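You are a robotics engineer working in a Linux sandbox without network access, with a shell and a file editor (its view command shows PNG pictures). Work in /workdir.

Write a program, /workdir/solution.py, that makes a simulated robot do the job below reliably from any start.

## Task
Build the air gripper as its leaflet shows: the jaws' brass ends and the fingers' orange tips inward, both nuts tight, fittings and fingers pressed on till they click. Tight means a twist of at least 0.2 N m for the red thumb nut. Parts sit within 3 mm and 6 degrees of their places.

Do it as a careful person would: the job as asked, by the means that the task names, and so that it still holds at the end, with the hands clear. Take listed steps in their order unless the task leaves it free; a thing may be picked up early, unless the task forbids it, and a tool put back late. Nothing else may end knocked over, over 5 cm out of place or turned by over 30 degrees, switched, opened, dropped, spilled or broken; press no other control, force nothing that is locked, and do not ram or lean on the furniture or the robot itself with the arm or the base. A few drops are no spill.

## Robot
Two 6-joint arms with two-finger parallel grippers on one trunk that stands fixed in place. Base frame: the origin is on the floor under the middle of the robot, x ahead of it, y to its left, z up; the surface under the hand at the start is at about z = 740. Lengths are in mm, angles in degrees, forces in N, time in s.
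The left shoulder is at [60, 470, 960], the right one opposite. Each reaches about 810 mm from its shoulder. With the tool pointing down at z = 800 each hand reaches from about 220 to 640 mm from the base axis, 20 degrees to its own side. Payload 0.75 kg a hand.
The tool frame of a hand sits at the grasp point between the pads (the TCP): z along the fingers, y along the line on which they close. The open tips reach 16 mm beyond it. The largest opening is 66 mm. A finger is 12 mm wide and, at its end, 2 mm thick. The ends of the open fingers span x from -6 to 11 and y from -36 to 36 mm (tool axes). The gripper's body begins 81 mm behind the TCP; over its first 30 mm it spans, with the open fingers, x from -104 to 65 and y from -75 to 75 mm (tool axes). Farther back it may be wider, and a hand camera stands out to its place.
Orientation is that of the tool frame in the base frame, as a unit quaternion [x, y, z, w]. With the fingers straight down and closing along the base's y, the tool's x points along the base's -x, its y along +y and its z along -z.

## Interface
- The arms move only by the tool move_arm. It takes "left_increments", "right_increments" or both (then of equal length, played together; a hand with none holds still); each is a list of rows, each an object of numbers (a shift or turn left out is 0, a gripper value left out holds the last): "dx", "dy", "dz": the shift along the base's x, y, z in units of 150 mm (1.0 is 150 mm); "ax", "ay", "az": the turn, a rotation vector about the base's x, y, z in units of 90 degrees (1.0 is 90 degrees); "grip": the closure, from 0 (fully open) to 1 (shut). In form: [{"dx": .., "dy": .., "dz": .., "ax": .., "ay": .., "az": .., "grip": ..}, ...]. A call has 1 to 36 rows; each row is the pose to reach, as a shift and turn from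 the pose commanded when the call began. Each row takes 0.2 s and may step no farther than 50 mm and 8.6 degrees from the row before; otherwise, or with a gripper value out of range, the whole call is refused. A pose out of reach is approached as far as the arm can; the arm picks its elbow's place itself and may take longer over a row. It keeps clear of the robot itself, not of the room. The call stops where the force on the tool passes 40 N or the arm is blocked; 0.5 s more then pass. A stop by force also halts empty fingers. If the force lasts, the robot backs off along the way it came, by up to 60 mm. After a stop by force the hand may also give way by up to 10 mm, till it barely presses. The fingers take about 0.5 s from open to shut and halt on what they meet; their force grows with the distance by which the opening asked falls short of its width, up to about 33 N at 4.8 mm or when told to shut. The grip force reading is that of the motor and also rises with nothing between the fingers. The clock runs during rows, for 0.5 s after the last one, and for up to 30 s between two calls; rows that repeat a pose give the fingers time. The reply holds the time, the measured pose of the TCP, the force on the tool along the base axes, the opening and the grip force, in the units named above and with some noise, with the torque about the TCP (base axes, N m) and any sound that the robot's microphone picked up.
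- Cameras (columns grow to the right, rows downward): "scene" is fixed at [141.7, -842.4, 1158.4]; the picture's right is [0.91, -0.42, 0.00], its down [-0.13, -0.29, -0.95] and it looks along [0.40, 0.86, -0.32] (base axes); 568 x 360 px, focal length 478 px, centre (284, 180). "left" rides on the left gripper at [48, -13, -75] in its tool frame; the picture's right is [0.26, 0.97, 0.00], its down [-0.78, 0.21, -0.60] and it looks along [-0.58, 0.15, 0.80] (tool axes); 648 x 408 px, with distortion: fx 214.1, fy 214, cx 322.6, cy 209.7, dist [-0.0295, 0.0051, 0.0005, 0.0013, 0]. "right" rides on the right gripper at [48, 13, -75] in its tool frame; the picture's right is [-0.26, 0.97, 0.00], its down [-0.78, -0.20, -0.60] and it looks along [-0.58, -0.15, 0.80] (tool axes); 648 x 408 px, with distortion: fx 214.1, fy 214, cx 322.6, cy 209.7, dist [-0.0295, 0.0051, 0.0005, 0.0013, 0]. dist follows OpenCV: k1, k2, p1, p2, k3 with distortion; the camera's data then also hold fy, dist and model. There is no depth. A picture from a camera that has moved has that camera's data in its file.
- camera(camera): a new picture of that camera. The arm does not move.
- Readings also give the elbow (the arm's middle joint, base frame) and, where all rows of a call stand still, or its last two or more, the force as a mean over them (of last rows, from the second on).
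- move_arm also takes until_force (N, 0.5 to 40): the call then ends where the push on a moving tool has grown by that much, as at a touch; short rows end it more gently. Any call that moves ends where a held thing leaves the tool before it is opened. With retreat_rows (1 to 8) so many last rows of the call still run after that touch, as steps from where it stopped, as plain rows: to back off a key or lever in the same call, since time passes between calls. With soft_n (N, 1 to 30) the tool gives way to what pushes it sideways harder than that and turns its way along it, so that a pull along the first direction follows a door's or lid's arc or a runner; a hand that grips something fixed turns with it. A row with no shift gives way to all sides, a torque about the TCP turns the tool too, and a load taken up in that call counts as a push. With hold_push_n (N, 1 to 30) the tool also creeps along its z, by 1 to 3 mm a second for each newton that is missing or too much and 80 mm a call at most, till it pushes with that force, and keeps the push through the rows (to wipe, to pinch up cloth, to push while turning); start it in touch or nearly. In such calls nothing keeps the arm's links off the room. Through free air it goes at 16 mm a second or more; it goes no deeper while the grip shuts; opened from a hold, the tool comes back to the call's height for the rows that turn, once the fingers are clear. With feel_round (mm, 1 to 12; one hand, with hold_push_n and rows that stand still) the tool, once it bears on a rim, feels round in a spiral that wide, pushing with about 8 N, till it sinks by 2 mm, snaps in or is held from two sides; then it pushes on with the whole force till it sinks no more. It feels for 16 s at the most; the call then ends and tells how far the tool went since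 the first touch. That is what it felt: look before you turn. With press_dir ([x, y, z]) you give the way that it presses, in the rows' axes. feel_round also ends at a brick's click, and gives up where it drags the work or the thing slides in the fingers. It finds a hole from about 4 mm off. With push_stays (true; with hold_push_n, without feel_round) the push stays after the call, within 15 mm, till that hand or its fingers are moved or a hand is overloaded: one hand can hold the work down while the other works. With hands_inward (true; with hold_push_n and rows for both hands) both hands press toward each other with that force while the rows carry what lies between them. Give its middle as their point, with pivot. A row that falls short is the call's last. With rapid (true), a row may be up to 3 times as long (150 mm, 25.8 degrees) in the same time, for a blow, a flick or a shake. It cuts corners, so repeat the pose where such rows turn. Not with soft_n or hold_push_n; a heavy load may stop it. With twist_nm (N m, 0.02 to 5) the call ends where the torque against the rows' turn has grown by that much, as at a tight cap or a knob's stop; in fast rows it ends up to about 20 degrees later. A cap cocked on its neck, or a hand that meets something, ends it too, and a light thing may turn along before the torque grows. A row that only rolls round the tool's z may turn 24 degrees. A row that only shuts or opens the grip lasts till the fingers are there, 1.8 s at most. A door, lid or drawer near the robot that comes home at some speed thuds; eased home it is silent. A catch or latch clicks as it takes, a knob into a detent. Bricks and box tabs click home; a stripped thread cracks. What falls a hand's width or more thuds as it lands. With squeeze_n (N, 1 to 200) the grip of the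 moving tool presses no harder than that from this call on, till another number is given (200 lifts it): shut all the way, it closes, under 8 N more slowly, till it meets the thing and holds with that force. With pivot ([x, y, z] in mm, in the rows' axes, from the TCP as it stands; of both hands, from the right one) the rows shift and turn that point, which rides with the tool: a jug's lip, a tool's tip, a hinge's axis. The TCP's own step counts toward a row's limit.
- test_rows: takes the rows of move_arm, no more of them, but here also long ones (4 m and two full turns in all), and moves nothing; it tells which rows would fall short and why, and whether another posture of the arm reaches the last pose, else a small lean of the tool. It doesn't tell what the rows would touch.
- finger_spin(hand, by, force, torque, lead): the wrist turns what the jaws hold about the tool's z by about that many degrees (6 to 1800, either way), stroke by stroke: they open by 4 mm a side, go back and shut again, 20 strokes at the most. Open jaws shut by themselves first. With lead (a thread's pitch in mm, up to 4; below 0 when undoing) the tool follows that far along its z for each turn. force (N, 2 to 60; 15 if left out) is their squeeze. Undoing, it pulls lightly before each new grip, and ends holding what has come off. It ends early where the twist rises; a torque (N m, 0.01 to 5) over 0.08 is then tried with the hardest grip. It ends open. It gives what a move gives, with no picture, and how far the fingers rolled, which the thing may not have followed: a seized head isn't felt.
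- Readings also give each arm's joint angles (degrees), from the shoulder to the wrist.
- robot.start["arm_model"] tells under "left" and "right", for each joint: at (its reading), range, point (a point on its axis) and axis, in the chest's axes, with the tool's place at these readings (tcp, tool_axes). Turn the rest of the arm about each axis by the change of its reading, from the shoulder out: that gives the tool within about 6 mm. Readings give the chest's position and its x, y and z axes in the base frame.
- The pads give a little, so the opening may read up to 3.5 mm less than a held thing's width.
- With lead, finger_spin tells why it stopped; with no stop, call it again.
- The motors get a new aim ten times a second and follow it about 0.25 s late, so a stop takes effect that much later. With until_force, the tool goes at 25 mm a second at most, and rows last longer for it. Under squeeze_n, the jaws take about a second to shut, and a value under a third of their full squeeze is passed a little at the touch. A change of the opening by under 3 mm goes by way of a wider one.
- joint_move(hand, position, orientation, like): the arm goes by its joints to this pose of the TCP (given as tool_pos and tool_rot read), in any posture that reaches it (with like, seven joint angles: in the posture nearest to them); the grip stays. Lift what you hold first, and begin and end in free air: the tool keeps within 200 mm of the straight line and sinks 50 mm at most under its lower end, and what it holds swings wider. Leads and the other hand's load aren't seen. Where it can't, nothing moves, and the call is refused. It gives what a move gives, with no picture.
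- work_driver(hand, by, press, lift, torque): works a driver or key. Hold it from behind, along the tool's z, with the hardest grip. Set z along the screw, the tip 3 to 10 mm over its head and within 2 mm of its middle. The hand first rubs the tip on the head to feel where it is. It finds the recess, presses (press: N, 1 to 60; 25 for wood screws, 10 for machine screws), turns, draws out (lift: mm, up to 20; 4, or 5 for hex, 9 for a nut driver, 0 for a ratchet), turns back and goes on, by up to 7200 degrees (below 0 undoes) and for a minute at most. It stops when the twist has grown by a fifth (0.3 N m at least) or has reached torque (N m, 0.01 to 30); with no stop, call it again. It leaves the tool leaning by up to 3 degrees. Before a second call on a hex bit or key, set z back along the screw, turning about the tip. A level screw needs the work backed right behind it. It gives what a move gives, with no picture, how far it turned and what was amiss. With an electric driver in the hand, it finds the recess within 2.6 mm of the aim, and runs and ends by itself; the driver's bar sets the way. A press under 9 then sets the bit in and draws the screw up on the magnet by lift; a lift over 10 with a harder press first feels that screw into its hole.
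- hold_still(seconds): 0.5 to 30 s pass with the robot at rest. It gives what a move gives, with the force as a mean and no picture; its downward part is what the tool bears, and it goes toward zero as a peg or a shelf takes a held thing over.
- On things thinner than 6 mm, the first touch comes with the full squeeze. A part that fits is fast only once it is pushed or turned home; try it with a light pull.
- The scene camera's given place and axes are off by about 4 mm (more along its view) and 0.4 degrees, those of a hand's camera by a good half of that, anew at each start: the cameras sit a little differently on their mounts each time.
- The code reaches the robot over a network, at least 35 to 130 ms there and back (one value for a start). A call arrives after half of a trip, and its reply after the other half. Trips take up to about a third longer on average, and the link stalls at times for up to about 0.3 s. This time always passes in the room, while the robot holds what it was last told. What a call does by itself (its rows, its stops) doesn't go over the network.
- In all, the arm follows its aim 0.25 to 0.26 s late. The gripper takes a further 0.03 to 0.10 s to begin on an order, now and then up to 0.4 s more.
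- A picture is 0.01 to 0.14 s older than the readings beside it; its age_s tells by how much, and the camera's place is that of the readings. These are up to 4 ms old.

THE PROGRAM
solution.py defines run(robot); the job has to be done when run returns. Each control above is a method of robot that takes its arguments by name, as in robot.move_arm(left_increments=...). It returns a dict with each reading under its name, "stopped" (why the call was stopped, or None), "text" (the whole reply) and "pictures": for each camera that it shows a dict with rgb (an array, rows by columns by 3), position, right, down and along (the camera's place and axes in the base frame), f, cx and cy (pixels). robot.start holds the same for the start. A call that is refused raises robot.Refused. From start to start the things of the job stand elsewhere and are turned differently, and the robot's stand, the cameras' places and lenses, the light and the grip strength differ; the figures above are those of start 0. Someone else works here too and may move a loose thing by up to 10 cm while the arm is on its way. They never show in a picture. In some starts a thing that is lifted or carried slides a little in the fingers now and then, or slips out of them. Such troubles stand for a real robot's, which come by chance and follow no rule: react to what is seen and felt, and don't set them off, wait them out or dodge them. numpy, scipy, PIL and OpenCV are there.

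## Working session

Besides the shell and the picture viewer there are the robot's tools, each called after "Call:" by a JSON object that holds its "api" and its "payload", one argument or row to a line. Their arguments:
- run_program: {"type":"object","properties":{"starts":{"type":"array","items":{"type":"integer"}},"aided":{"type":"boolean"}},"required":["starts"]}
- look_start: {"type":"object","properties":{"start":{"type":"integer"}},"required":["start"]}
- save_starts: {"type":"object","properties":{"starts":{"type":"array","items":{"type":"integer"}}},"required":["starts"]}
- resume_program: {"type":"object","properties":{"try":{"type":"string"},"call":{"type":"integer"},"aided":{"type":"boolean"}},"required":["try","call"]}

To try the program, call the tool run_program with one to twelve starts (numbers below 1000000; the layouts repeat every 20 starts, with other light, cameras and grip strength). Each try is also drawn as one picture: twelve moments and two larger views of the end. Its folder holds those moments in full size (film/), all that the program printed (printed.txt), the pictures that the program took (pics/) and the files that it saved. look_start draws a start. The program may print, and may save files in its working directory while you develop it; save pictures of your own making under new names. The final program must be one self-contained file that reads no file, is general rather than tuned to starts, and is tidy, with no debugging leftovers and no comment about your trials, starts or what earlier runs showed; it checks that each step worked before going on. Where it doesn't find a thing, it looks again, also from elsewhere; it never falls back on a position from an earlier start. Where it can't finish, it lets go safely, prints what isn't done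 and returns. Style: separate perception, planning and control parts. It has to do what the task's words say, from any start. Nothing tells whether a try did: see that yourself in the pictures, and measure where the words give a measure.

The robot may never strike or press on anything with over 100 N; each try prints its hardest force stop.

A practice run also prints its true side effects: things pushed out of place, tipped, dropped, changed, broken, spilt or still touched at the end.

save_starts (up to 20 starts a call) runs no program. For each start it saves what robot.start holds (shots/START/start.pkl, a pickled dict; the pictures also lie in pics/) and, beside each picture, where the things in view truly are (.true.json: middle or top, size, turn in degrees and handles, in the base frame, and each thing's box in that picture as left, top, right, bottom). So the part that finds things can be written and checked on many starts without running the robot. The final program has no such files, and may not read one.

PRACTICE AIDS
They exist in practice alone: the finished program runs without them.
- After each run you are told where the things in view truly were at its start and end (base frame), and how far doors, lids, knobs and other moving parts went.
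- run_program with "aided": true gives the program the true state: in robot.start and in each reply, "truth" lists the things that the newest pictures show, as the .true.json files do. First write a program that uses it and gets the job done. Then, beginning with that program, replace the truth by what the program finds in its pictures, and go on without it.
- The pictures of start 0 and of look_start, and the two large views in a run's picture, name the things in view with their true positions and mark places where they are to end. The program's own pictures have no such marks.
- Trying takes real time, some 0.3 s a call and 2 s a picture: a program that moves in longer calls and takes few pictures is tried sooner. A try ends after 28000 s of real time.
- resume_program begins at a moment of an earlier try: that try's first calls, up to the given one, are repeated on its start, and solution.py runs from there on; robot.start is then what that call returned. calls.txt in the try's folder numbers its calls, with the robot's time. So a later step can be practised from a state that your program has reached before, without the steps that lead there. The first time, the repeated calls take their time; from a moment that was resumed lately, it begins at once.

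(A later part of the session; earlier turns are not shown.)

Call:
{"api": "run_program", "payload": {
  "starts": [501,503,504,506,507,509,511,513,515,516,518,519]
}}

```text
start 501: the program ran to its end; ended at 973 s after 575 calls; force stops 0; side effects: none; picture: runs/039_start501/film.png
truly, at the start (base frame, mm): gripper piston middle [487.0, 112.0, 773.0], turned 88.0 degrees; jaw guide middle [395.0, -315.0, 748.0], turned -56.0 degrees; blue cover plate middle [536.0, -372.0, 754.0], turned -84.0 degrees; sliding jaw middle [624.0, -133.0, 755.0], turned 93.0 degrees; yellow sensor middle [369.0, 171.0, 766.0], turned 88.0 degrees; sliding jaw middle [604.0, -301.0, 755.0], turned -66.0 degrees; yellow sensor middle [429.0, 169.0, 766.0], turned 88.0 degrees; gripper finger middle [677.0, -223.0, 766.0], turned -88.0 degrees; air fitting middle [367.0, 116.0, 761.0], turned 88.0 degrees; red thumb nut middle [365.0, 61.0, 769.0], turned 88.0 degrees; gripper finger middle [743.0, -336.0, 766.0], turned 94.0 degrees; air fitting middle [427.0, 114.0, 761.0], turned 88.0 degrees; red thumb nut middle [425.0, 59.0, 769.0], turned 88.0 degrees; kit board middle [427.0, 114.0, 752.0], turned -92.0 degrees; steel shaft middle [480.0, -659.0, 760.0], turned -90.0 degrees; steel shaft middle [480.0, -627.0, 760.0], turned -90.0 degrees
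truly, at the end (base frame, mm): gripper piston middle [525.0, -120.0, 795.0], turned 59.0 degrees; jaw guide middle [526.0, -119.0, 806.0], turned 90.0 degrees; blue cover plate middle [525.0, -120.0, 816.0], turned -90.0 degrees; sliding jaw middle [525.0, -101.0, 817.0], turned 90.0 degrees; sliding jaw middle [525.0, -141.0, 817.0], turned -90.0 degrees; yellow sensor middle [525.0, -202.0, 788.0], turned 76.0 degrees; gripper finger middle [525.0, -104.0, 846.0], turned 90.0 degrees; air fitting middle [482.0, -95.0, 787.0], turned 60.0 degrees; red thumb nut middle [525.0, -174.0, 832.0], turned 27.0 degrees; gripper finger middle [525.0, -138.0, 846.0], turned -90.0 degrees; air fitting middle [482.0, -145.0, 787.0], turned 31.0 degrees; red thumb nut middle [525.0, -66.0, 832.0], turned 37.0 degrees; plate rest middle [535.0, -372.0, 746.0], turned -84.0 degrees; steel shaft middle [480.0, -531.0, 760.0], turned -90.0 degrees; kit board middle [426.0, 115.0, 752.0], turned -92.0 degrees; steel shaft middle [480.0, -563.0, 760.0], turned -90.0 degrees
The gripper is built.

start 503: the program ran to its end; ended at 997 s after 606 calls; force stops 0; side effects: none; picture: runs/039_start503/film.png
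truly, at the start (base frame, mm): gripper piston middle [476.0, 114.0, 773.0], turned 86.0 degrees; jaw guide middle [378.0, -220.0, 748.0], turned -76.0 degrees; blue cover plate middle [538.0, -309.0, 754.0], turned -72.0 degrees; sliding jaw middle [673.0, -152.0, 755.0], turned 119.0 degrees; yellow sensor middle [361.0, 178.0, 766.0], turned 86.0 degrees; sliding jaw middle [609.0, -236.0, 755.0], turned -76.0 degrees; yellow sensor middle [421.0, 174.0, 766.0], turned 86.0 degrees; gripper finger middle [659.0, -252.0, 766.0], turned -96.0 degrees; air fitting middle [356.0, 123.0, 761.0], turned 86.0 degrees; red thumb nut middle [352.0, 69.0, 769.0], turned 86.0 degrees; gripper finger middle [677.0, -332.0, 766.0], turned 92.0 degrees; air fitting middle [416.0, 119.0, 761.0], turned 86.0 degrees; red thumb nut middle [412.0, 64.0, 769.0], turned 86.0 degrees; steel shaft middle [480.0, -659.0, 760.0], turned -90.0 degrees; jig plate middle [525.0, -840.0, 773.0], turned -90.0 degrees; steel shaft middle [480.0, -627.0, 760.0], turned -90.0 degrees
truly, at the end (base frame, mm): gripper piston middle [525.0, -120.0, 795.0], turned 62.0 degrees; jaw guide middle [524.0, -120.0, 806.0], turned -90.0 degrees; blue cover plate middle [524.0, -120.0, 816.0], turned -90.0 degrees; sliding jaw middle [524.0, -101.0, 817.0], turned 90.0 degrees; yellow sensor middle [525.0, -38.0, 788.0], turned 103.0 degrees; yellow sensor middle [525.0, -202.0, 788.0], turned 80.0 degrees; gripper finger middle [524.0, -139.0, 846.0], turned -90.0 degrees; air fitting middle [482.0, -95.0, 787.0], turned 44.0 degrees; red thumb nut middle [525.0, -174.0, 832.0], turned 28.0 degrees; gripper finger middle [524.0, -103.0, 846.0], turned 90.0 degrees; air fitting middle [482.0,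 -145.0, 787.0], turned 28.0 degrees; red thumb nut middle [525.0, -66.0, 832.0], turned 48.0 degrees; plate rest middle [538.0, -309.0, 746.0], turned -73.0 degrees; steel shaft middle [480.0, -531.0, 760.0], turned -90.0 degrees; kit board middle [415.0, 116.0, 752.0], turned -94.0 degrees; steel shaft middle [480.0, -563.0, 760.0], turned -90.0 degrees
Starting over with the piston: the piston isn't where it was.
The gripper is built.

start 504: the program ran to its end; ended at 882 s after 492 calls; force stops 0; side effects: none; picture: runs/039_start504/film.png
truly, at the start (base frame, mm): gripper piston middle [453.0, 67.0, 773.0], turned 128.0 degrees; jaw guide middle [348.0, -252.0, 748.0], turned -66.0 degrees; blue cover plate middle [543.0, -308.0, 754.0], turned -99.0 degrees; sliding jaw middle [613.0, -234.0, 755.0], turned 91.0 degrees; yellow sensor middle [324.0, 36.0, 766.0], turned 128.0 degrees; sliding jaw middle [619.0, -288.0, 755.0], turned -112.0 degrees; yellow sensor middle [372.0, 73.0, 766.0], turned 128.0 degrees; gripper finger middle [666.0, -157.0, 766.0], turned -105.0 degrees; air fitting middle [358.0, -7.0, 761.0], turned 128.0 degrees; red thumb nut middle [392.0, -50.0, 769.0], turned 128.0 degrees; gripper finger middle [619.0, -392.0, 766.0], turned 117.0 degrees; air fitting middle [406.0, 30.0, 761.0], turned 128.0 degrees; red thumb nut middle [439.0, -13.0, 769.0], turned 128.0 degrees; kit board middle [406.0, 30.0, 752.0], turned -52.0 degrees; plate rest middle [543.0, -308.0, 746.0], turned -99.0 degrees; steel shaft middle [480.0, -531.0, 760.0], turned -90.0 degrees
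truly, at the end (base frame, mm): gripper piston middle [525.0, -121.0, 795.0], turned 103.0 degrees; jaw guide middle [525.0, -120.0, 806.0], turned -90.0 degrees; blue cover plate middle [525.0, -120.0, 816.0], turned -90.0 degrees; yellow sensor middle [525.0, -202.0, 788.0], turned 135.0 degrees; yellow sensor middle [525.0, -38.0, 788.0], turned 165.0 degrees; gripper finger middle [524.0, -139.0, 846.0], turned -91.0 degrees; air fitting middle [482.0, -95.0, 787.0], turned 91.0 degrees; red thumb nut middle [525.0, -174.0, 832.0], turned 71.0 degrees; gripper finger middle [525.0, -104.0, 846.0], turned 90.0 degrees; air fitting middle [482.0, -145.0, 787.0], turned 91.0 degrees; red thumb nut middle [525.0, -66.0, 832.0], turned 86.0 degrees; plate rest middle [544.0, -308.0, 746.0], turned -99.0 degrees; steel shaft middle [480.0, -531.0, 760.0], turned -90.0 degrees; steel shaft middle [480.0, -563.0, 760.0], turned -90.0 degrees; steel shaft middle [480.0, -595.0, 760.0], turned -90.0 degrees; kit board middle [405.0, 28.0, 752.0], turned -52.0 degrees
The gripper is built.

start 506: the program ran to its end; ended at 969 s after 569 calls; force stops 0; side effects: none; picture: runs/039_start506/film.png
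truly, at the start (base frame, mm): gripper piston middle [478.0, 134.0, 773.0], turned 118.0 degrees; jaw guide middle [445.0, -294.0, 748.0], turned -80.0 degrees; blue cover plate middle [547.0, -340.0, 754.0], turned -114.0 degrees; sliding jaw middle [670.0, -209.0, 755.0], turned 111.0 degrees; yellow sensor middle [346.0, 127.0, 766.0], turned 118.0 degrees; sliding jaw middle [632.0, -264.0, 755.0], turned -100.0 degrees; yellow sensor middle [399.0, 155.0, 766.0], turned 118.0 degrees; gripper finger middle [678.0, -274.0, 766.0], turned -87.0 degrees; air fitting middle [372.0, 78.0, 761.0], turned 118.0 degrees; red thumb nut middle [397.0, 30.0, 769.0], turned 118.0 degrees; gripper finger middle [650.0, -361.0, 766.0], turned 92.0 degrees; air fitting middle [425.0, 106.0, 761.0], turned 118.0 degrees; red thumb nut middle [450.0, 58.0, 769.0], turned 118.0 degrees; steel shaft middle [480.0, -659.0, 760.0], turned -90.0 degrees; steel shaft middle [480.0, -627.0, 760.0], turned -90.0 degrees; steel shaft middle [480.0, -595.0, 760.0], turned -90.0 degrees
truly, at the end (base frame, mm): gripper piston middle [525.0, -121.0, 795.0], turned 76.0 degrees; jaw guide middle [525.0, -120.0, 806.0], turned -90.0 degrees; blue cover plate middle [525.0, -120.0, 816.0], turned -90.0 degrees; sliding jaw middle [525.0, -101.0, 817.0], turned 89.0 degrees; yellow sensor middle [525.0, -202.0, 788.0], turned 119.0 degrees; gripper finger middle [525.0, -139.0, 846.0], turned -90.0 degrees; air fitting middle [482.0, -95.0, 787.0], turned 90.0 degrees; red thumb nut middle [525.0, -174.0, 832.0], turned 57.0 degrees; gripper finger middle [525.0, -104.0, 846.0], turned 89.0 degrees; air fitting middle [482.0, -145.0, 787.0], turned 61.0 degrees; red thumb nut middle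 [525.0, -66.0, 832.0], turned 72.0 degrees; plate rest middle [547.0, -340.0, 746.0], turned -114.0 degrees; steel shaft middle [480.0, -531.0, 760.0], turned -90.0 degrees; kit board middle [423.0, 106.0, 752.0], turned -62.0 degrees; steel shaft middle [480.0, -563.0, 760.0], turned -90.0 degrees; steel shaft middle [480.0, -595.0, 760.0], turned -90.0 degrees
The gripper is built.

start 507: the program ran to its end; ended at 1067 s after 622 calls; force stops 0; side effects: none; picture: runs/039_start507/film.png
truly, at the start (base frame, mm): gripper piston middle [507.0, 141.0, 773.0], turned 111.0 degrees; jaw guide middle [383.0, -273.0, 748.0], turned -85.0 degrees; blue cover plate middle [508.0, -317.0, 754.0], turned -65.0 degrees; sliding jaw middle [619.0, -198.0, 755.0], turned 82.0 degrees; yellow sensor middle [375.0, 150.0, 766.0], turned 111.0 degrees; sliding jaw middle [657.0, -204.0, 755.0], turned -121.0 degrees; yellow sensor middle [431.0, 171.0, 766.0], turned 111.0 degrees; gripper finger middle [654.0, -150.0, 766.0], turned -77.0 degrees; air fitting middle [394.0, 99.0, 761.0], turned 111.0 degrees; red thumb nut middle [414.0, 47.0, 769.0], turned 111.0 degrees; gripper finger middle [683.0, -259.0, 766.0], turned 84.0 degrees; air fitting middle [451.0, 120.0, 761.0], turned 111.0 degrees; red thumb nut middle [470.0, 69.0, 769.0], turned 111.0 degrees; kit board middle [451.0, 120.0, 752.0], turned -69.0 degrees; steel shaft middle [480.0, -659.0, 760.0], turned -90.0 degrees; steel shaft middle [480.0, -627.0, 760.0], turned -90.0 degrees
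truly, at the end (base frame, mm): gripper piston middle [525.0, -121.0, 795.0], turned 57.0 degrees; jaw guide middle [525.0, -120.0, 806.0], turned -90.0 degrees; blue cover plate middle [525.0, -120.0, 816.0], turned 90.0 degrees; sliding jaw middle [525.0, -102.0, 817.0], turned 90.0 degrees; yellow sensor middle [525.0, -202.0, 788.0], turned 103.0 degrees; yellow sensor middle [525.0, -38.0, 788.0], turned 0.0 degrees; gripper finger middle [525.0, -104.0, 846.0], turned 90.0 degrees; air fitting middle [482.0, -95.0, 787.0], turned 74.0 degrees; red thumb nut middle [525.0, -174.0, 832.0], turned 53.0 degrees; gripper finger middle [525.0, -138.0, 846.0], turned -90.0 degrees; air fitting middle [482.0, -145.0, 787.0], turned 45.0 degrees; red thumb nut middle [525.0, -66.0, 832.0], turned 65.0 degrees; plate rest middle [508.0, -317.0, 746.0], turned -65.0 degrees; steel shaft middle [480.0, -531.0, 760.0], turned -90.0 degrees; kit board middle [451.0, 119.0, 752.0], turned -68.0 degrees; steel shaft middle [480.0, -563.0, 760.0], turned -90.0 degrees
Starting over with the finger: the fingers don't hold the part.
Trying again: the guide catches on its way in.
Starting over with the jaw: the jaw isn't where it was.
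The gripper is built.

start 509: the program ran to its end; ended at 999 s after 591 calls; force stops 0; side effects: none; picture: runs/039_start509/film.png
truly, at the start (base frame, mm): gripper piston middle [569.0, 102.0, 773.0], turned 83.0 degrees; jaw guide middle [367.0, -245.0, 748.0], turned -75.0 degrees; blue cover plate middle [508.0, -365.0, 754.0], turned -78.0 degrees; sliding jaw middle [683.0, -170.0, 755.0], turned 106.0 degrees; yellow sensor middle [457.0, 171.0, 766.0], turned 83.0 degrees; sliding jaw middle [590.0, -339.0, 755.0], turned -80.0 degrees; yellow sensor middle [516.0, 164.0, 766.0], turned 83.0 degrees; gripper finger middle [619.0, -131.0, 766.0], turned -79.0 degrees; air fitting middle [450.0, 116.0, 761.0], turned 83.0 degrees; red thumb nut middle [443.0, 62.0, 769.0], turned 83.0 degrees; gripper finger middle [571.0, -267.0, 766.0], turned 95.0 degrees; air fitting middle [509.0, 109.0, 761.0], turned 83.0 degrees; red thumb nut middle [503.0, 54.0, 769.0], turned 83.0 degrees; kit board middle [509.0, 109.0, 752.0], turned -97.0 degrees; plate rest middle [508.0, -365.0, 746.0], turned -78.0 degrees
truly, at the end (base frame, mm): jaw guide middle [524.0, -120.0, 806.0], turned -90.0 degrees; blue cover plate middle [525.0, -120.0, 816.0], turned -90.0 degrees; yellow sensor middle [525.0, -202.0, 788.0], turned 75.0 degrees; gripper finger middle [525.0, -139.0, 846.0], turned -90.0 degrees; air fitting middle [482.0, -95.0, 787.0], turned 17.0 degrees; red thumb nut middle [525.0, -174.0, 832.0], turned 25.0 degrees; gripper finger middle [524.0, -104.0, 846.0], turned 90.0 degrees; air fitting middle [482.0, -145.0, 787.0], turned 15.0 degrees; red thumb nut middle [525.0, -66.0, 832.0], turned 10.0 degrees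; plate rest middle [508.0, -365.0, 746.0], turned -78.0 degrees; steel shaft middle [480.0, -531.0, 760.0], turned -90.0 degrees; steel shaft middle [480.0, -563.0, 760.0], turned -90.0 degrees; steel shaft middle [480.0, -595.0, 760.0], turned -90.0 degrees; shaft cradle middle [480.0, -595.0, 749.0], turned -90.0 degrees; kit board middle [509.0, 111.0, 752.0], turned -97.0 degrees; steel shaft middle [480.0, -627.0, 760.0], turned -90.0 degrees
The gripper is built.

start 511: the program ran to its end; ended at 995 s after 576 calls; force stops 0; side effects: none; picture: runs/039_start511/film.png
truly, at the start (base frame, mm): gripper piston middle [562.0, 173.0, 773.0], turned 120.0 degrees; jaw guide middle [329.0, -251.0, 748.0], turned -78.0 degrees; blue cover plate middle [449.0, -331.0, 754.0], turned -106.0 degrees; sliding jaw middle [637.0, -227.0, 755.0], turned 100.0 degrees; yellow sensor middle [431.0, 162.0, 766.0], turned 120.0 degrees; sliding jaw middle [536.0, -356.0, 755.0], turned -58.0 degrees; yellow sensor middle [483.0, 191.0, 766.0], turned 120.0 degrees; gripper finger middle [619.0, -301.0, 766.0], turned -80.0 degrees; air fitting middle [458.0, 114.0, 761.0], turned 120.0 degrees; red thumb nut middle [485.0, 66.0, 769.0], turned 120.0 degrees; gripper finger middle [552.0, -272.0, 766.0], turned 71.0 degrees; air fitting middle [510.0, 143.0, 761.0], turned 120.0 degrees; red thumb nut middle [537.0, 95.0, 769.0], turned 120.0 degrees; plate rest middle [449.0, -331.0, 746.0], turned -106.0 degrees; kit board middle [510.0, 143.0, 752.0], turned -60.0 degrees; steel shaft middle [480.0, -531.0, 760.0], turned -90.0 degrees
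truly, at the end (base frame, mm): jaw guide middle [524.0, -120.0, 806.0], turned -90.0 degrees; blue cover plate middle [525.0, -120.0, 816.0], turned -90.0 degrees; sliding jaw middle [524.0, -101.0, 817.0], turned 89.0 degrees; yellow sensor middle [525.0, -202.0, 788.0], turned 121.0 degrees; gripper finger middle [524.0, -138.0, 846.0], turned -91.0 degrees; air fitting middle [482.0, -95.0, 787.0], turned 59.0 degrees; red thumb nut middle [525.0, -174.0, 832.0], turned 41.0 degrees; gripper finger middle [524.0, -104.0, 846.0], turned 89.0 degrees; air fitting middle [482.0, -145.0, 787.0], turned 45.0 degrees; red thumb nut middle [525.0, -66.0, 832.0], turned 41.0 degrees; plate rest middle [448.0, -331.0, 746.0], turned -106.0 degrees; steel shaft middle [480.0, -531.0, 760.0], turned -90.0 degrees; steel shaft middle [480.0, -563.0, 760.0], turned -90.0 degrees; kit board middle [508.0, 146.0, 752.0], turned -61.0 degrees; steel shaft middle [480.0, -595.0, 760.0], turned -90.0 degrees; shaft cradle middle [480.0, -595.0, 749.0], turned -90.0 degrees
The gripper is built.

start 513: the program ran to its end; ended at 905 s after 543 calls; force stops 0; side effects: none; picture: runs/039_start513/film.png
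truly, at the start (base frame, mm): gripper piston middle [491.0, 94.0, 773.0], turned 105.0 degrees; jaw guide middle [387.0, -245.0, 748.0], turned -103.0 degrees; blue cover plate middle [535.0, -352.0, 754.0], turned -92.0 degrees; sliding jaw middle [609.0, -263.0, 755.0], turned 86.0 degrees; yellow sensor middle [361.0, 117.0, 766.0], turned 105.0 degrees; sliding jaw middle [620.0, -367.0, 755.0], turned -99.0 degrees; yellow sensor middle [419.0, 133.0, 766.0], turned 105.0 degrees; gripper finger middle [630.0, -187.0, 766.0], turned -93.0 degrees; air fitting middle [375.0, 64.0, 761.0], turned 105.0 degrees; red thumb nut middle [389.0, 11.0, 769.0], turned 105.0 degrees; gripper finger middle [650.0, -257.0, 766.0], turned 117.0 degrees; air fitting middle [433.0, 79.0, 761.0], turned 105.0 degrees; red thumb nut middle [447.0, 26.0, 769.0], turned 105.0 degrees; kit board middle [433.0, 79.0, 752.0], turned -75.0 degrees; steel shaft middle [480.0, -659.0, 760.0], turned -90.0 degrees; steel shaft middle [480.0, -627.0, 760.0], turned -90.0 degrees
truly, at the end (base frame, mm): gripper piston middle [525.0, -121.0, 795.0], turned 59.0 degrees; jaw guide middle [525.0, -120.0, 806.0], turned -90.0 degrees; blue cover plate middle [525.0, -120.0, 816.0], turned -90.0 degrees; sliding jaw middle [524.0, -102.0, 817.0], turned 89.0 degrees; yellow sensor middle [525.0, -38.0, 788.0], turned 134.0 degrees; sliding jaw middle [524.0, -141.0, 817.0], turned -91.0 degrees; yellow sensor middle [525.0, -202.0, 788.0], turned 108.0 degrees; gripper finger middle [524.0, -104.0, 846.0], turned 89.0 degrees; air fitting middle [482.0, -95.0, 787.0], turned 75.0 degrees; red thumb nut middle [525.0, -174.0, 832.0], turned 44.0 degrees; gripper finger middle [524.0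, -139.0, 846.0], turned -91.0 degrees; air fitting middle [482.0, -145.0, 787.0], turned 76.0 degrees; red thumb nut middle [525.0, -66.0, 832.0], turned 75.0 degrees; plate rest middle [536.0, -352.0, 746.0], turned -92.0 degrees; steel shaft middle [480.0, -531.0, 760.0], turned -90.0 degrees; steel shaft middle [480.0, -563.0, 760.0], turned -90.0 degrees
The gripper is built.

start 515: the program ran to its end; ended at 904 s after 538 calls; force stops 0; side effects: none; picture: runs/039_start515/film.png
truly, at the start (base frame, mm): gripper piston middle [485.0, 120.0, 773.0], turned 92.0 degrees; jaw guide middle [424.0, -345.0, 748.0], turned -84.0 degrees; blue cover plate middle [526.0, -351.0, 754.0], turned -93.0 degrees; sliding jaw middle [609.0, -257.0, 755.0], turned 133.0 degrees; yellow sensor middle [363.0, 171.0, 766.0], turned 92.0 degrees; sliding jaw middle [634.0, -372.0, 755.0], turned -51.0 degrees; yellow sensor middle [423.0, 173.0, 766.0], turned 92.0 degrees; gripper finger middle [628.0, -175.0, 766.0], turned -91.0 degrees; air fitting middle [365.0, 116.0, 761.0], turned 92.0 degrees; red thumb nut middle [366.0, 61.0, 769.0], turned 92.0 degrees; gripper finger middle [586.0, -413.0, 766.0], turned 85.0 degrees; air fitting middle [425.0, 118.0, 761.0], turned 92.0 degrees; red thumb nut middle [426.0, 63.0, 769.0], turned 92.0 degrees; kit board middle [425.0, 118.0, 752.0], turned -88.0 degrees; plate rest middle [526.0, -351.0, 746.0], turned -93.0 degrees
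truly, at the end (base frame, mm): gripper piston middle [525.0, -120.0, 795.0], turned 45.0 degrees; jaw guide middle [524.0, -120.0, 806.0], turned -90.0 degrees; blue cover plate middle [525.0, -120.0, 816.0], turned -90.0 degrees; yellow sensor middle [525.0, -38.0, 788.0], turned 105.0 degrees; sliding jaw middle [525.0, -139.0, 817.0], turned -90.0 degrees; yellow sensor middle [525.0, -202.0, 788.0], turned 90.0 degrees; gripper finger middle [525.0, -136.0, 846.0], turned -90.0 degrees; air fitting middle [482.0, -95.0, 787.0], turned 60.0 degrees; red thumb nut middle [525.0, -174.0, 832.0], turned 21.0 degrees; gripper finger middle [525.0, -104.0, 846.0], turned 90.0 degrees; air fitting middle [482.0, -145.0, 787.0], turned 30.0 degrees; red thumb nut middle [525.0, -66.0, 832.0], turned 39.0 degrees; plate rest middle [526.0, -350.0, 746.0], turned -93.0 degrees; steel shaft middle [480.0, -531.0, 760.0], turned -90.0 degrees; kit board middle [424.0, 116.0, 752.0], turned -88.0 degrees; steel shaft middle [480.0, -563.0, 760.0], turned -90.0 degrees
The gripper is built.

start 516: the program ran to its end; ended at 993 s after 581 calls; force stops 0; side effects: none; picture: runs/039_start516/film.png
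truly, at the start (base frame, mm): gripper piston middle [572.0, 97.0, 773.0], turned 74.0 degrees; jaw guide middle [416.0, -199.0, 748.0], turned -83.0 degrees; blue cover plate middle [524.0, -306.0, 754.0], turned -100.0 degrees; sliding jaw middle [627.0, -132.0, 755.0], turned 62.0 degrees; yellow sensor middle [473.0, 184.0, 766.0], turned 74.0 degrees; sliding jaw middle [634.0, -337.0, 755.0], turned -60.0 degrees; yellow sensor middle [530.0, 167.0, 766.0], turned 74.0 degrees; gripper finger middle [640.0, -276.0, 766.0], turned -89.0 degrees; air fitting middle [457.0, 131.0, 761.0], turned 74.0 degrees; red thumb nut middle [442.0, 79.0, 769.0], turned 74.0 degrees; gripper finger middle [620.0, -399.0, 766.0], turned 103.0 degrees; air fitting middle [515.0, 114.0, 761.0], turned 74.0 degrees; red thumb nut middle [499.0, 62.0, 769.0], turned 74.0 degrees; kit board middle [515.0, 114.0, 752.0], turned -106.0 degrees
truly, at the end (base frame, mm): jaw guide middle [524.0, -120.0, 806.0], turned -90.0 degrees; blue cover plate middle [525.0, -120.0, 816.0], turned -90.0 degrees; yellow sensor middle [525.0, -202.0, 788.0], turned 60.0 degrees; yellow sensor middle [525.0, -38.0, 788.0], turned 77.0 degrees; gripper finger middle [524.0, -138.0, 846.0], turned -90.0 degrees; air fitting middle [482.0, -145.0, 787.0], turned 15.0 degrees; red thumb nut middle [525.0, -174.0, 832.0], turned 8.0 degrees; gripper finger middle [524.0, -104.0, 846.0], turned 89.0 degrees; air fitting middle [482.0, -95.0, 787.0], turned 1.0 degrees; red thumb nut middle [525.0, -66.0, 832.0], turned 6.0 degrees; plate rest middle [524.0, -306.0, 746.0], turned -100.0 degrees; steel shaft middle [480.0, -531.0, 760.0], turned -90.0 degrees; steel shaft middle [480.0, -563.0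, 760.0], turned -90.0 degrees; steel shaft middle [480.0, -595.0, 760.0], turned -90.0 degrees; shaft cradle middle [480.0, -595.0, 749.0], turned -90.0 degrees; kit board middle [515.0, 115.0, 752.0], turned -106.0 degrees
Starting over with the piston: the piston isn't where it was.
The gripper is built.

start 518: the program ran to its end; ended at 925 s after 551 calls; force stops 0; side effects: none; picture: runs/039_start518/film.png
truly, at the start (base frame, mm): gripper piston middle [491.0, 80.0, 773.0], turned 107.0 degrees; jaw guide middle [413.0, -309.0, 748.0], turned -119.0 degrees; blue cover plate middle [538.0, -348.0, 754.0], turned -77.0 degrees; sliding jaw middle [629.0, -281.0, 755.0], turned 96.0 degrees; yellow sensor middle [360.0, 98.0, 766.0], turned 107.0 degrees; sliding jaw middle [622.0, -359.0, 755.0], turned -66.0 degrees; yellow sensor middle [418.0, 115.0, 766.0], turned 107.0 degrees; gripper finger middle [637.0, -218.0, 766.0], turned -119.0 degrees; air fitting middle [376.0, 45.0, 761.0], turned 107.0 degrees; red thumb nut middle [392.0, -7.0, 769.0], turned 107.0 degrees; gripper finger middle [693.0, -310.0, 766.0], turned 73.0 degrees; air fitting middle [434.0, 63.0, 761.0], turned 107.0 degrees; red thumb nut middle [449.0, 10.0, 769.0], turned 107.0 degrees; kit board middle [434.0, 63.0, 752.0], turned -73.0 degrees; plate rest middle [538.0, -348.0, 746.0], turned -77.0 degrees
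truly, at the end (base frame, mm): gripper piston middle [525.0, -121.0, 795.0], turned 59.0 degrees; jaw guide middle [524.0, -120.0, 806.0], turned -90.0 degrees; blue cover plate middle [525.0, -120.0, 816.0], turned -90.0 degrees; yellow sensor middle [525.0, -38.0, 788.0], turned 133.0 degrees; sliding jaw middle [524.0, -142.0, 817.0], turned -90.0 degrees; yellow sensor middle [525.0, -202.0, 788.0], turned 106.0 degrees; gripper finger middle [524.0, -104.0, 846.0], turned 89.0 degrees; air fitting middle [482.0, -95.0, 787.0], turned 76.0 degrees; red thumb nut middle [525.0, -174.0, 832.0], turned 59.0 degrees; gripper finger middle [524.0, -139.0, 846.0], turned -91.0 degrees; air fitting middle [482.0, -145.0, 787.0], turned 75.0 degrees; red thumb nut middle [525.0, -66.0, 832.0], turned 76.0 degrees; plate rest middle [537.0, -348.0, 746.0], turned -77.0 degrees; steel shaft middle [480.0, -531.0, 760.0], turned -90.0 degrees; steel shaft middle [480.0, -563.0, 760.0], turned -90.0 degrees; kit board middle [432.0, 61.0, 752.0], turned -73.0 degrees
The gripper is built.

start 519: the program ran to its end; ended at 985 s after 569 calls; force stops 0; side effects: none; picture: runs/039_start519/film.png
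truly, at the start (base frame, mm): gripper piston middle [488.0, 95.0, 773.0], turned 67.0 degrees; jaw guide middle [317.0, -199.0, 748.0], turned -48.0 degrees; blue cover plate middle [492.0, -370.0, 754.0], turned -88.0 degrees; sliding jaw middle [531.0, -243.0, 755.0], turned 80.0 degrees; yellow sensor middle [399.0, 193.0, 766.0], turned 67.0 degrees; sliding jaw middle [748.0, -267.0, 755.0], turned -102.0 degrees; yellow sensor middle [454.0, 169.0, 766.0], turned 67.0 degrees; gripper finger middle [570.0, -280.0, 766.0], turned -81.0 degrees; air fitting middle [377.0, 143.0, 761.0], turned 67.0 degrees; red thumb nut middle [356.0, 92.0, 769.0], turned 67.0 degrees; gripper finger middle [579.0, -376.0, 766.0], turned 105.0 degrees; air fitting middle [433.0, 119.0, 761.0], turned 67.0 degrees; red thumb nut middle [411.0, 68.0, 769.0], turned 67.0 degrees; kit board middle [433.0, 119.0, 752.0], turned -113.0 degrees
truly, at the end (base frame, mm): gripper piston middle [525.0, -120.0, 795.0], turned 13.0 degrees; jaw guide middle [525.0, -120.0, 806.0], turned -90.0 degrees; blue cover plate middle [524.0, -120.0, 816.0], turned -90.0 degrees; sliding jaw middle [525.0, -101.0, 817.0], turned 89.0 degrees; yellow sensor middle [525.0, -202.0, 788.0], turned 59.0 degrees; gripper finger middle [525.0, -138.0, 846.0], turned -90.0 degrees; air fitting middle [482.0, -145.0, 787.0], turned 0.0 degrees; red thumb nut middle [525.0, -174.0, 832.0], turned -4.0 degrees; gripper finger middle [525.0, -104.0, 846.0], turned 89.0 degrees; air fitting middle [482.0, -95.0, 787.0], turned -1.0 degrees; red thumb nut middle [525.0, -66.0, 832.0], turned 27.0 degrees; plate rest middle [492.0, -370.0, 746.0], turned -88.0 degrees; steel shaft middle [480.0, -531.0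, 760.0], turned -90.0 degrees; kit board middle [432.0, 122.0, 752.0], turned -113.0 degrees; steel shaft middle [480.0, -563.0, 760.0], turned -90.0 degrees; steel shaft middle [480.0, -595.0, 760.0], turned -90.0 degrees
Trying again: the place on the mat isn't free any more.
The gripper is built.
```

```bash
cd /workdir; ls; cmp solution.py old/final_039.py && echo same; wc -l solution.py; ls runs | tail -15; ls runs/039_start509
```

```text
build.sh
cams3.pkl
dev.py
devtail.py
dims1.py
ed.py
ex.py
ex1.py
ex2.py
ex_base.py
exb.py
exd.py
exn.py
exp.py
exq.py
exs.py
fd.py
fd1.py
fd2.py
lg.py
mont.py
nt.sh
nt2.sh
old
pics
runs
shots
solution.py
src
st3.py
start0
t1.py
t10.py
t11.py
t12.py
t13.py
t14.py
t15.py
t16.py
t17.py
t18.py
t19.py
t2.py
t20.py
t21.py
t22.py
t23.py
t24.py
t25.py
t26.py
t27.py
t28.py
t29.py
t3.py
t30.py
t31.py
t32.py
t33.py
t34.py
t35.py
t35b.py
t36.py
t37.py
t38.py
t39.py
t4.py
t40.py
t41.py
t42.py
t43.py
t44.py
t45.py
t46.py
t47.py
t48.py
t49.py
t5.py
t50.py
t51.py
t52.py
t53.py
t54.py
t55.py
t56.py
t6.py
t7.py
t8.py
t9.py
v
vw.py
vw2.py
same
2350 solution.py
038_start484
038_start490
038_start499
039_start501
039_start503
039_start504
039_start506
039_start507
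039_start509
039_start511
039_start513
039_start515
039_start516
039_start518
039_start519
calls.txt
film
film.png
pics
printed.txt
solution.py
```

View /workdir/runs/039_start509/film.png

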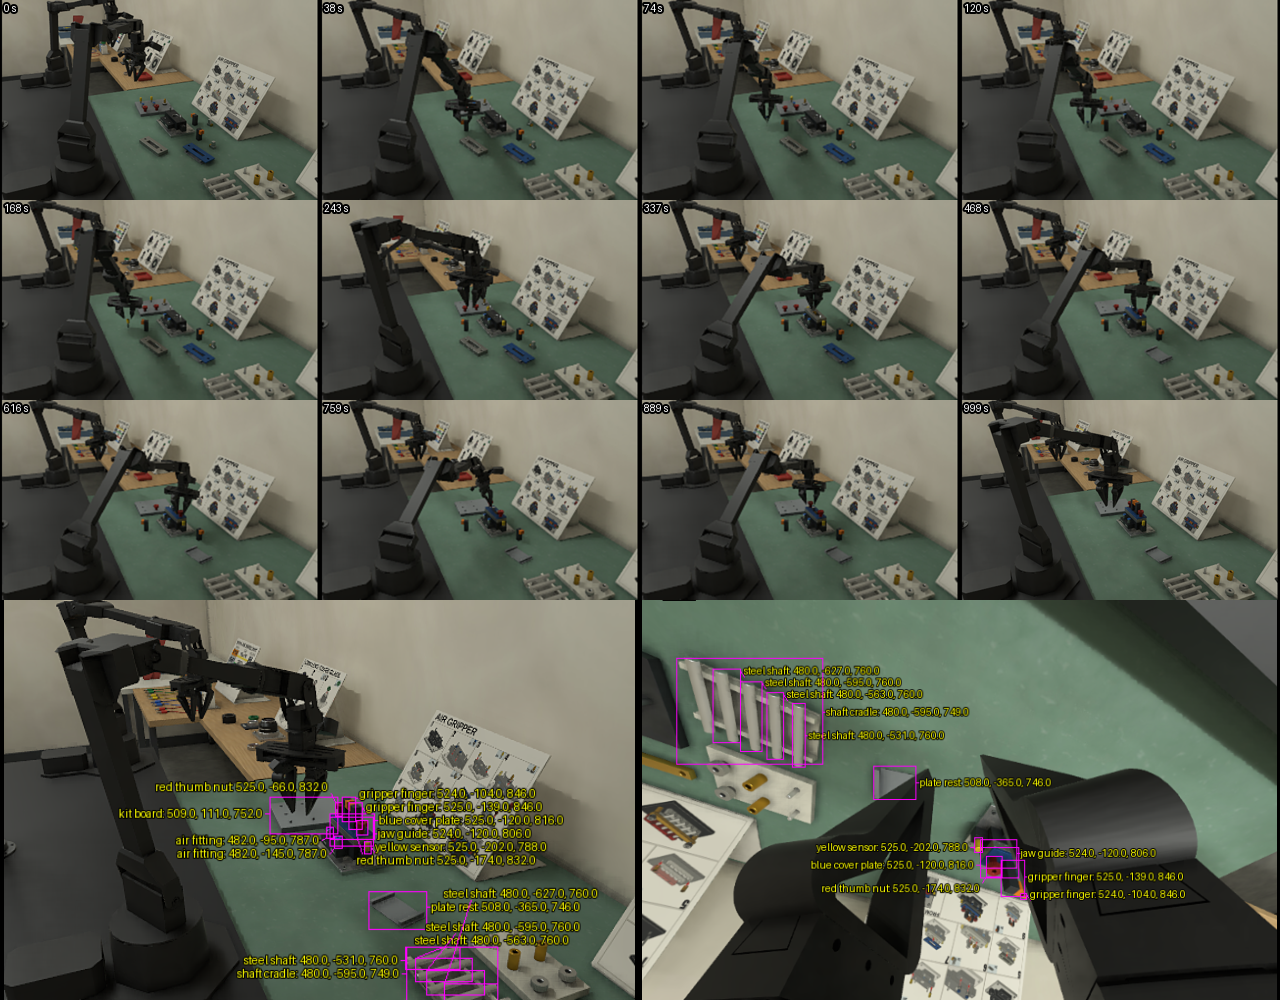

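```bash
cd /workdir; cat runs/039_start509/printed.txt; ls src
```

```text
The gripper is built.
a_geometry.py
b_shapes.py
c_models.py
d_vision.py
e_filter.py
f_world.py
g_planning.py
h_control.py
i_job.py
```

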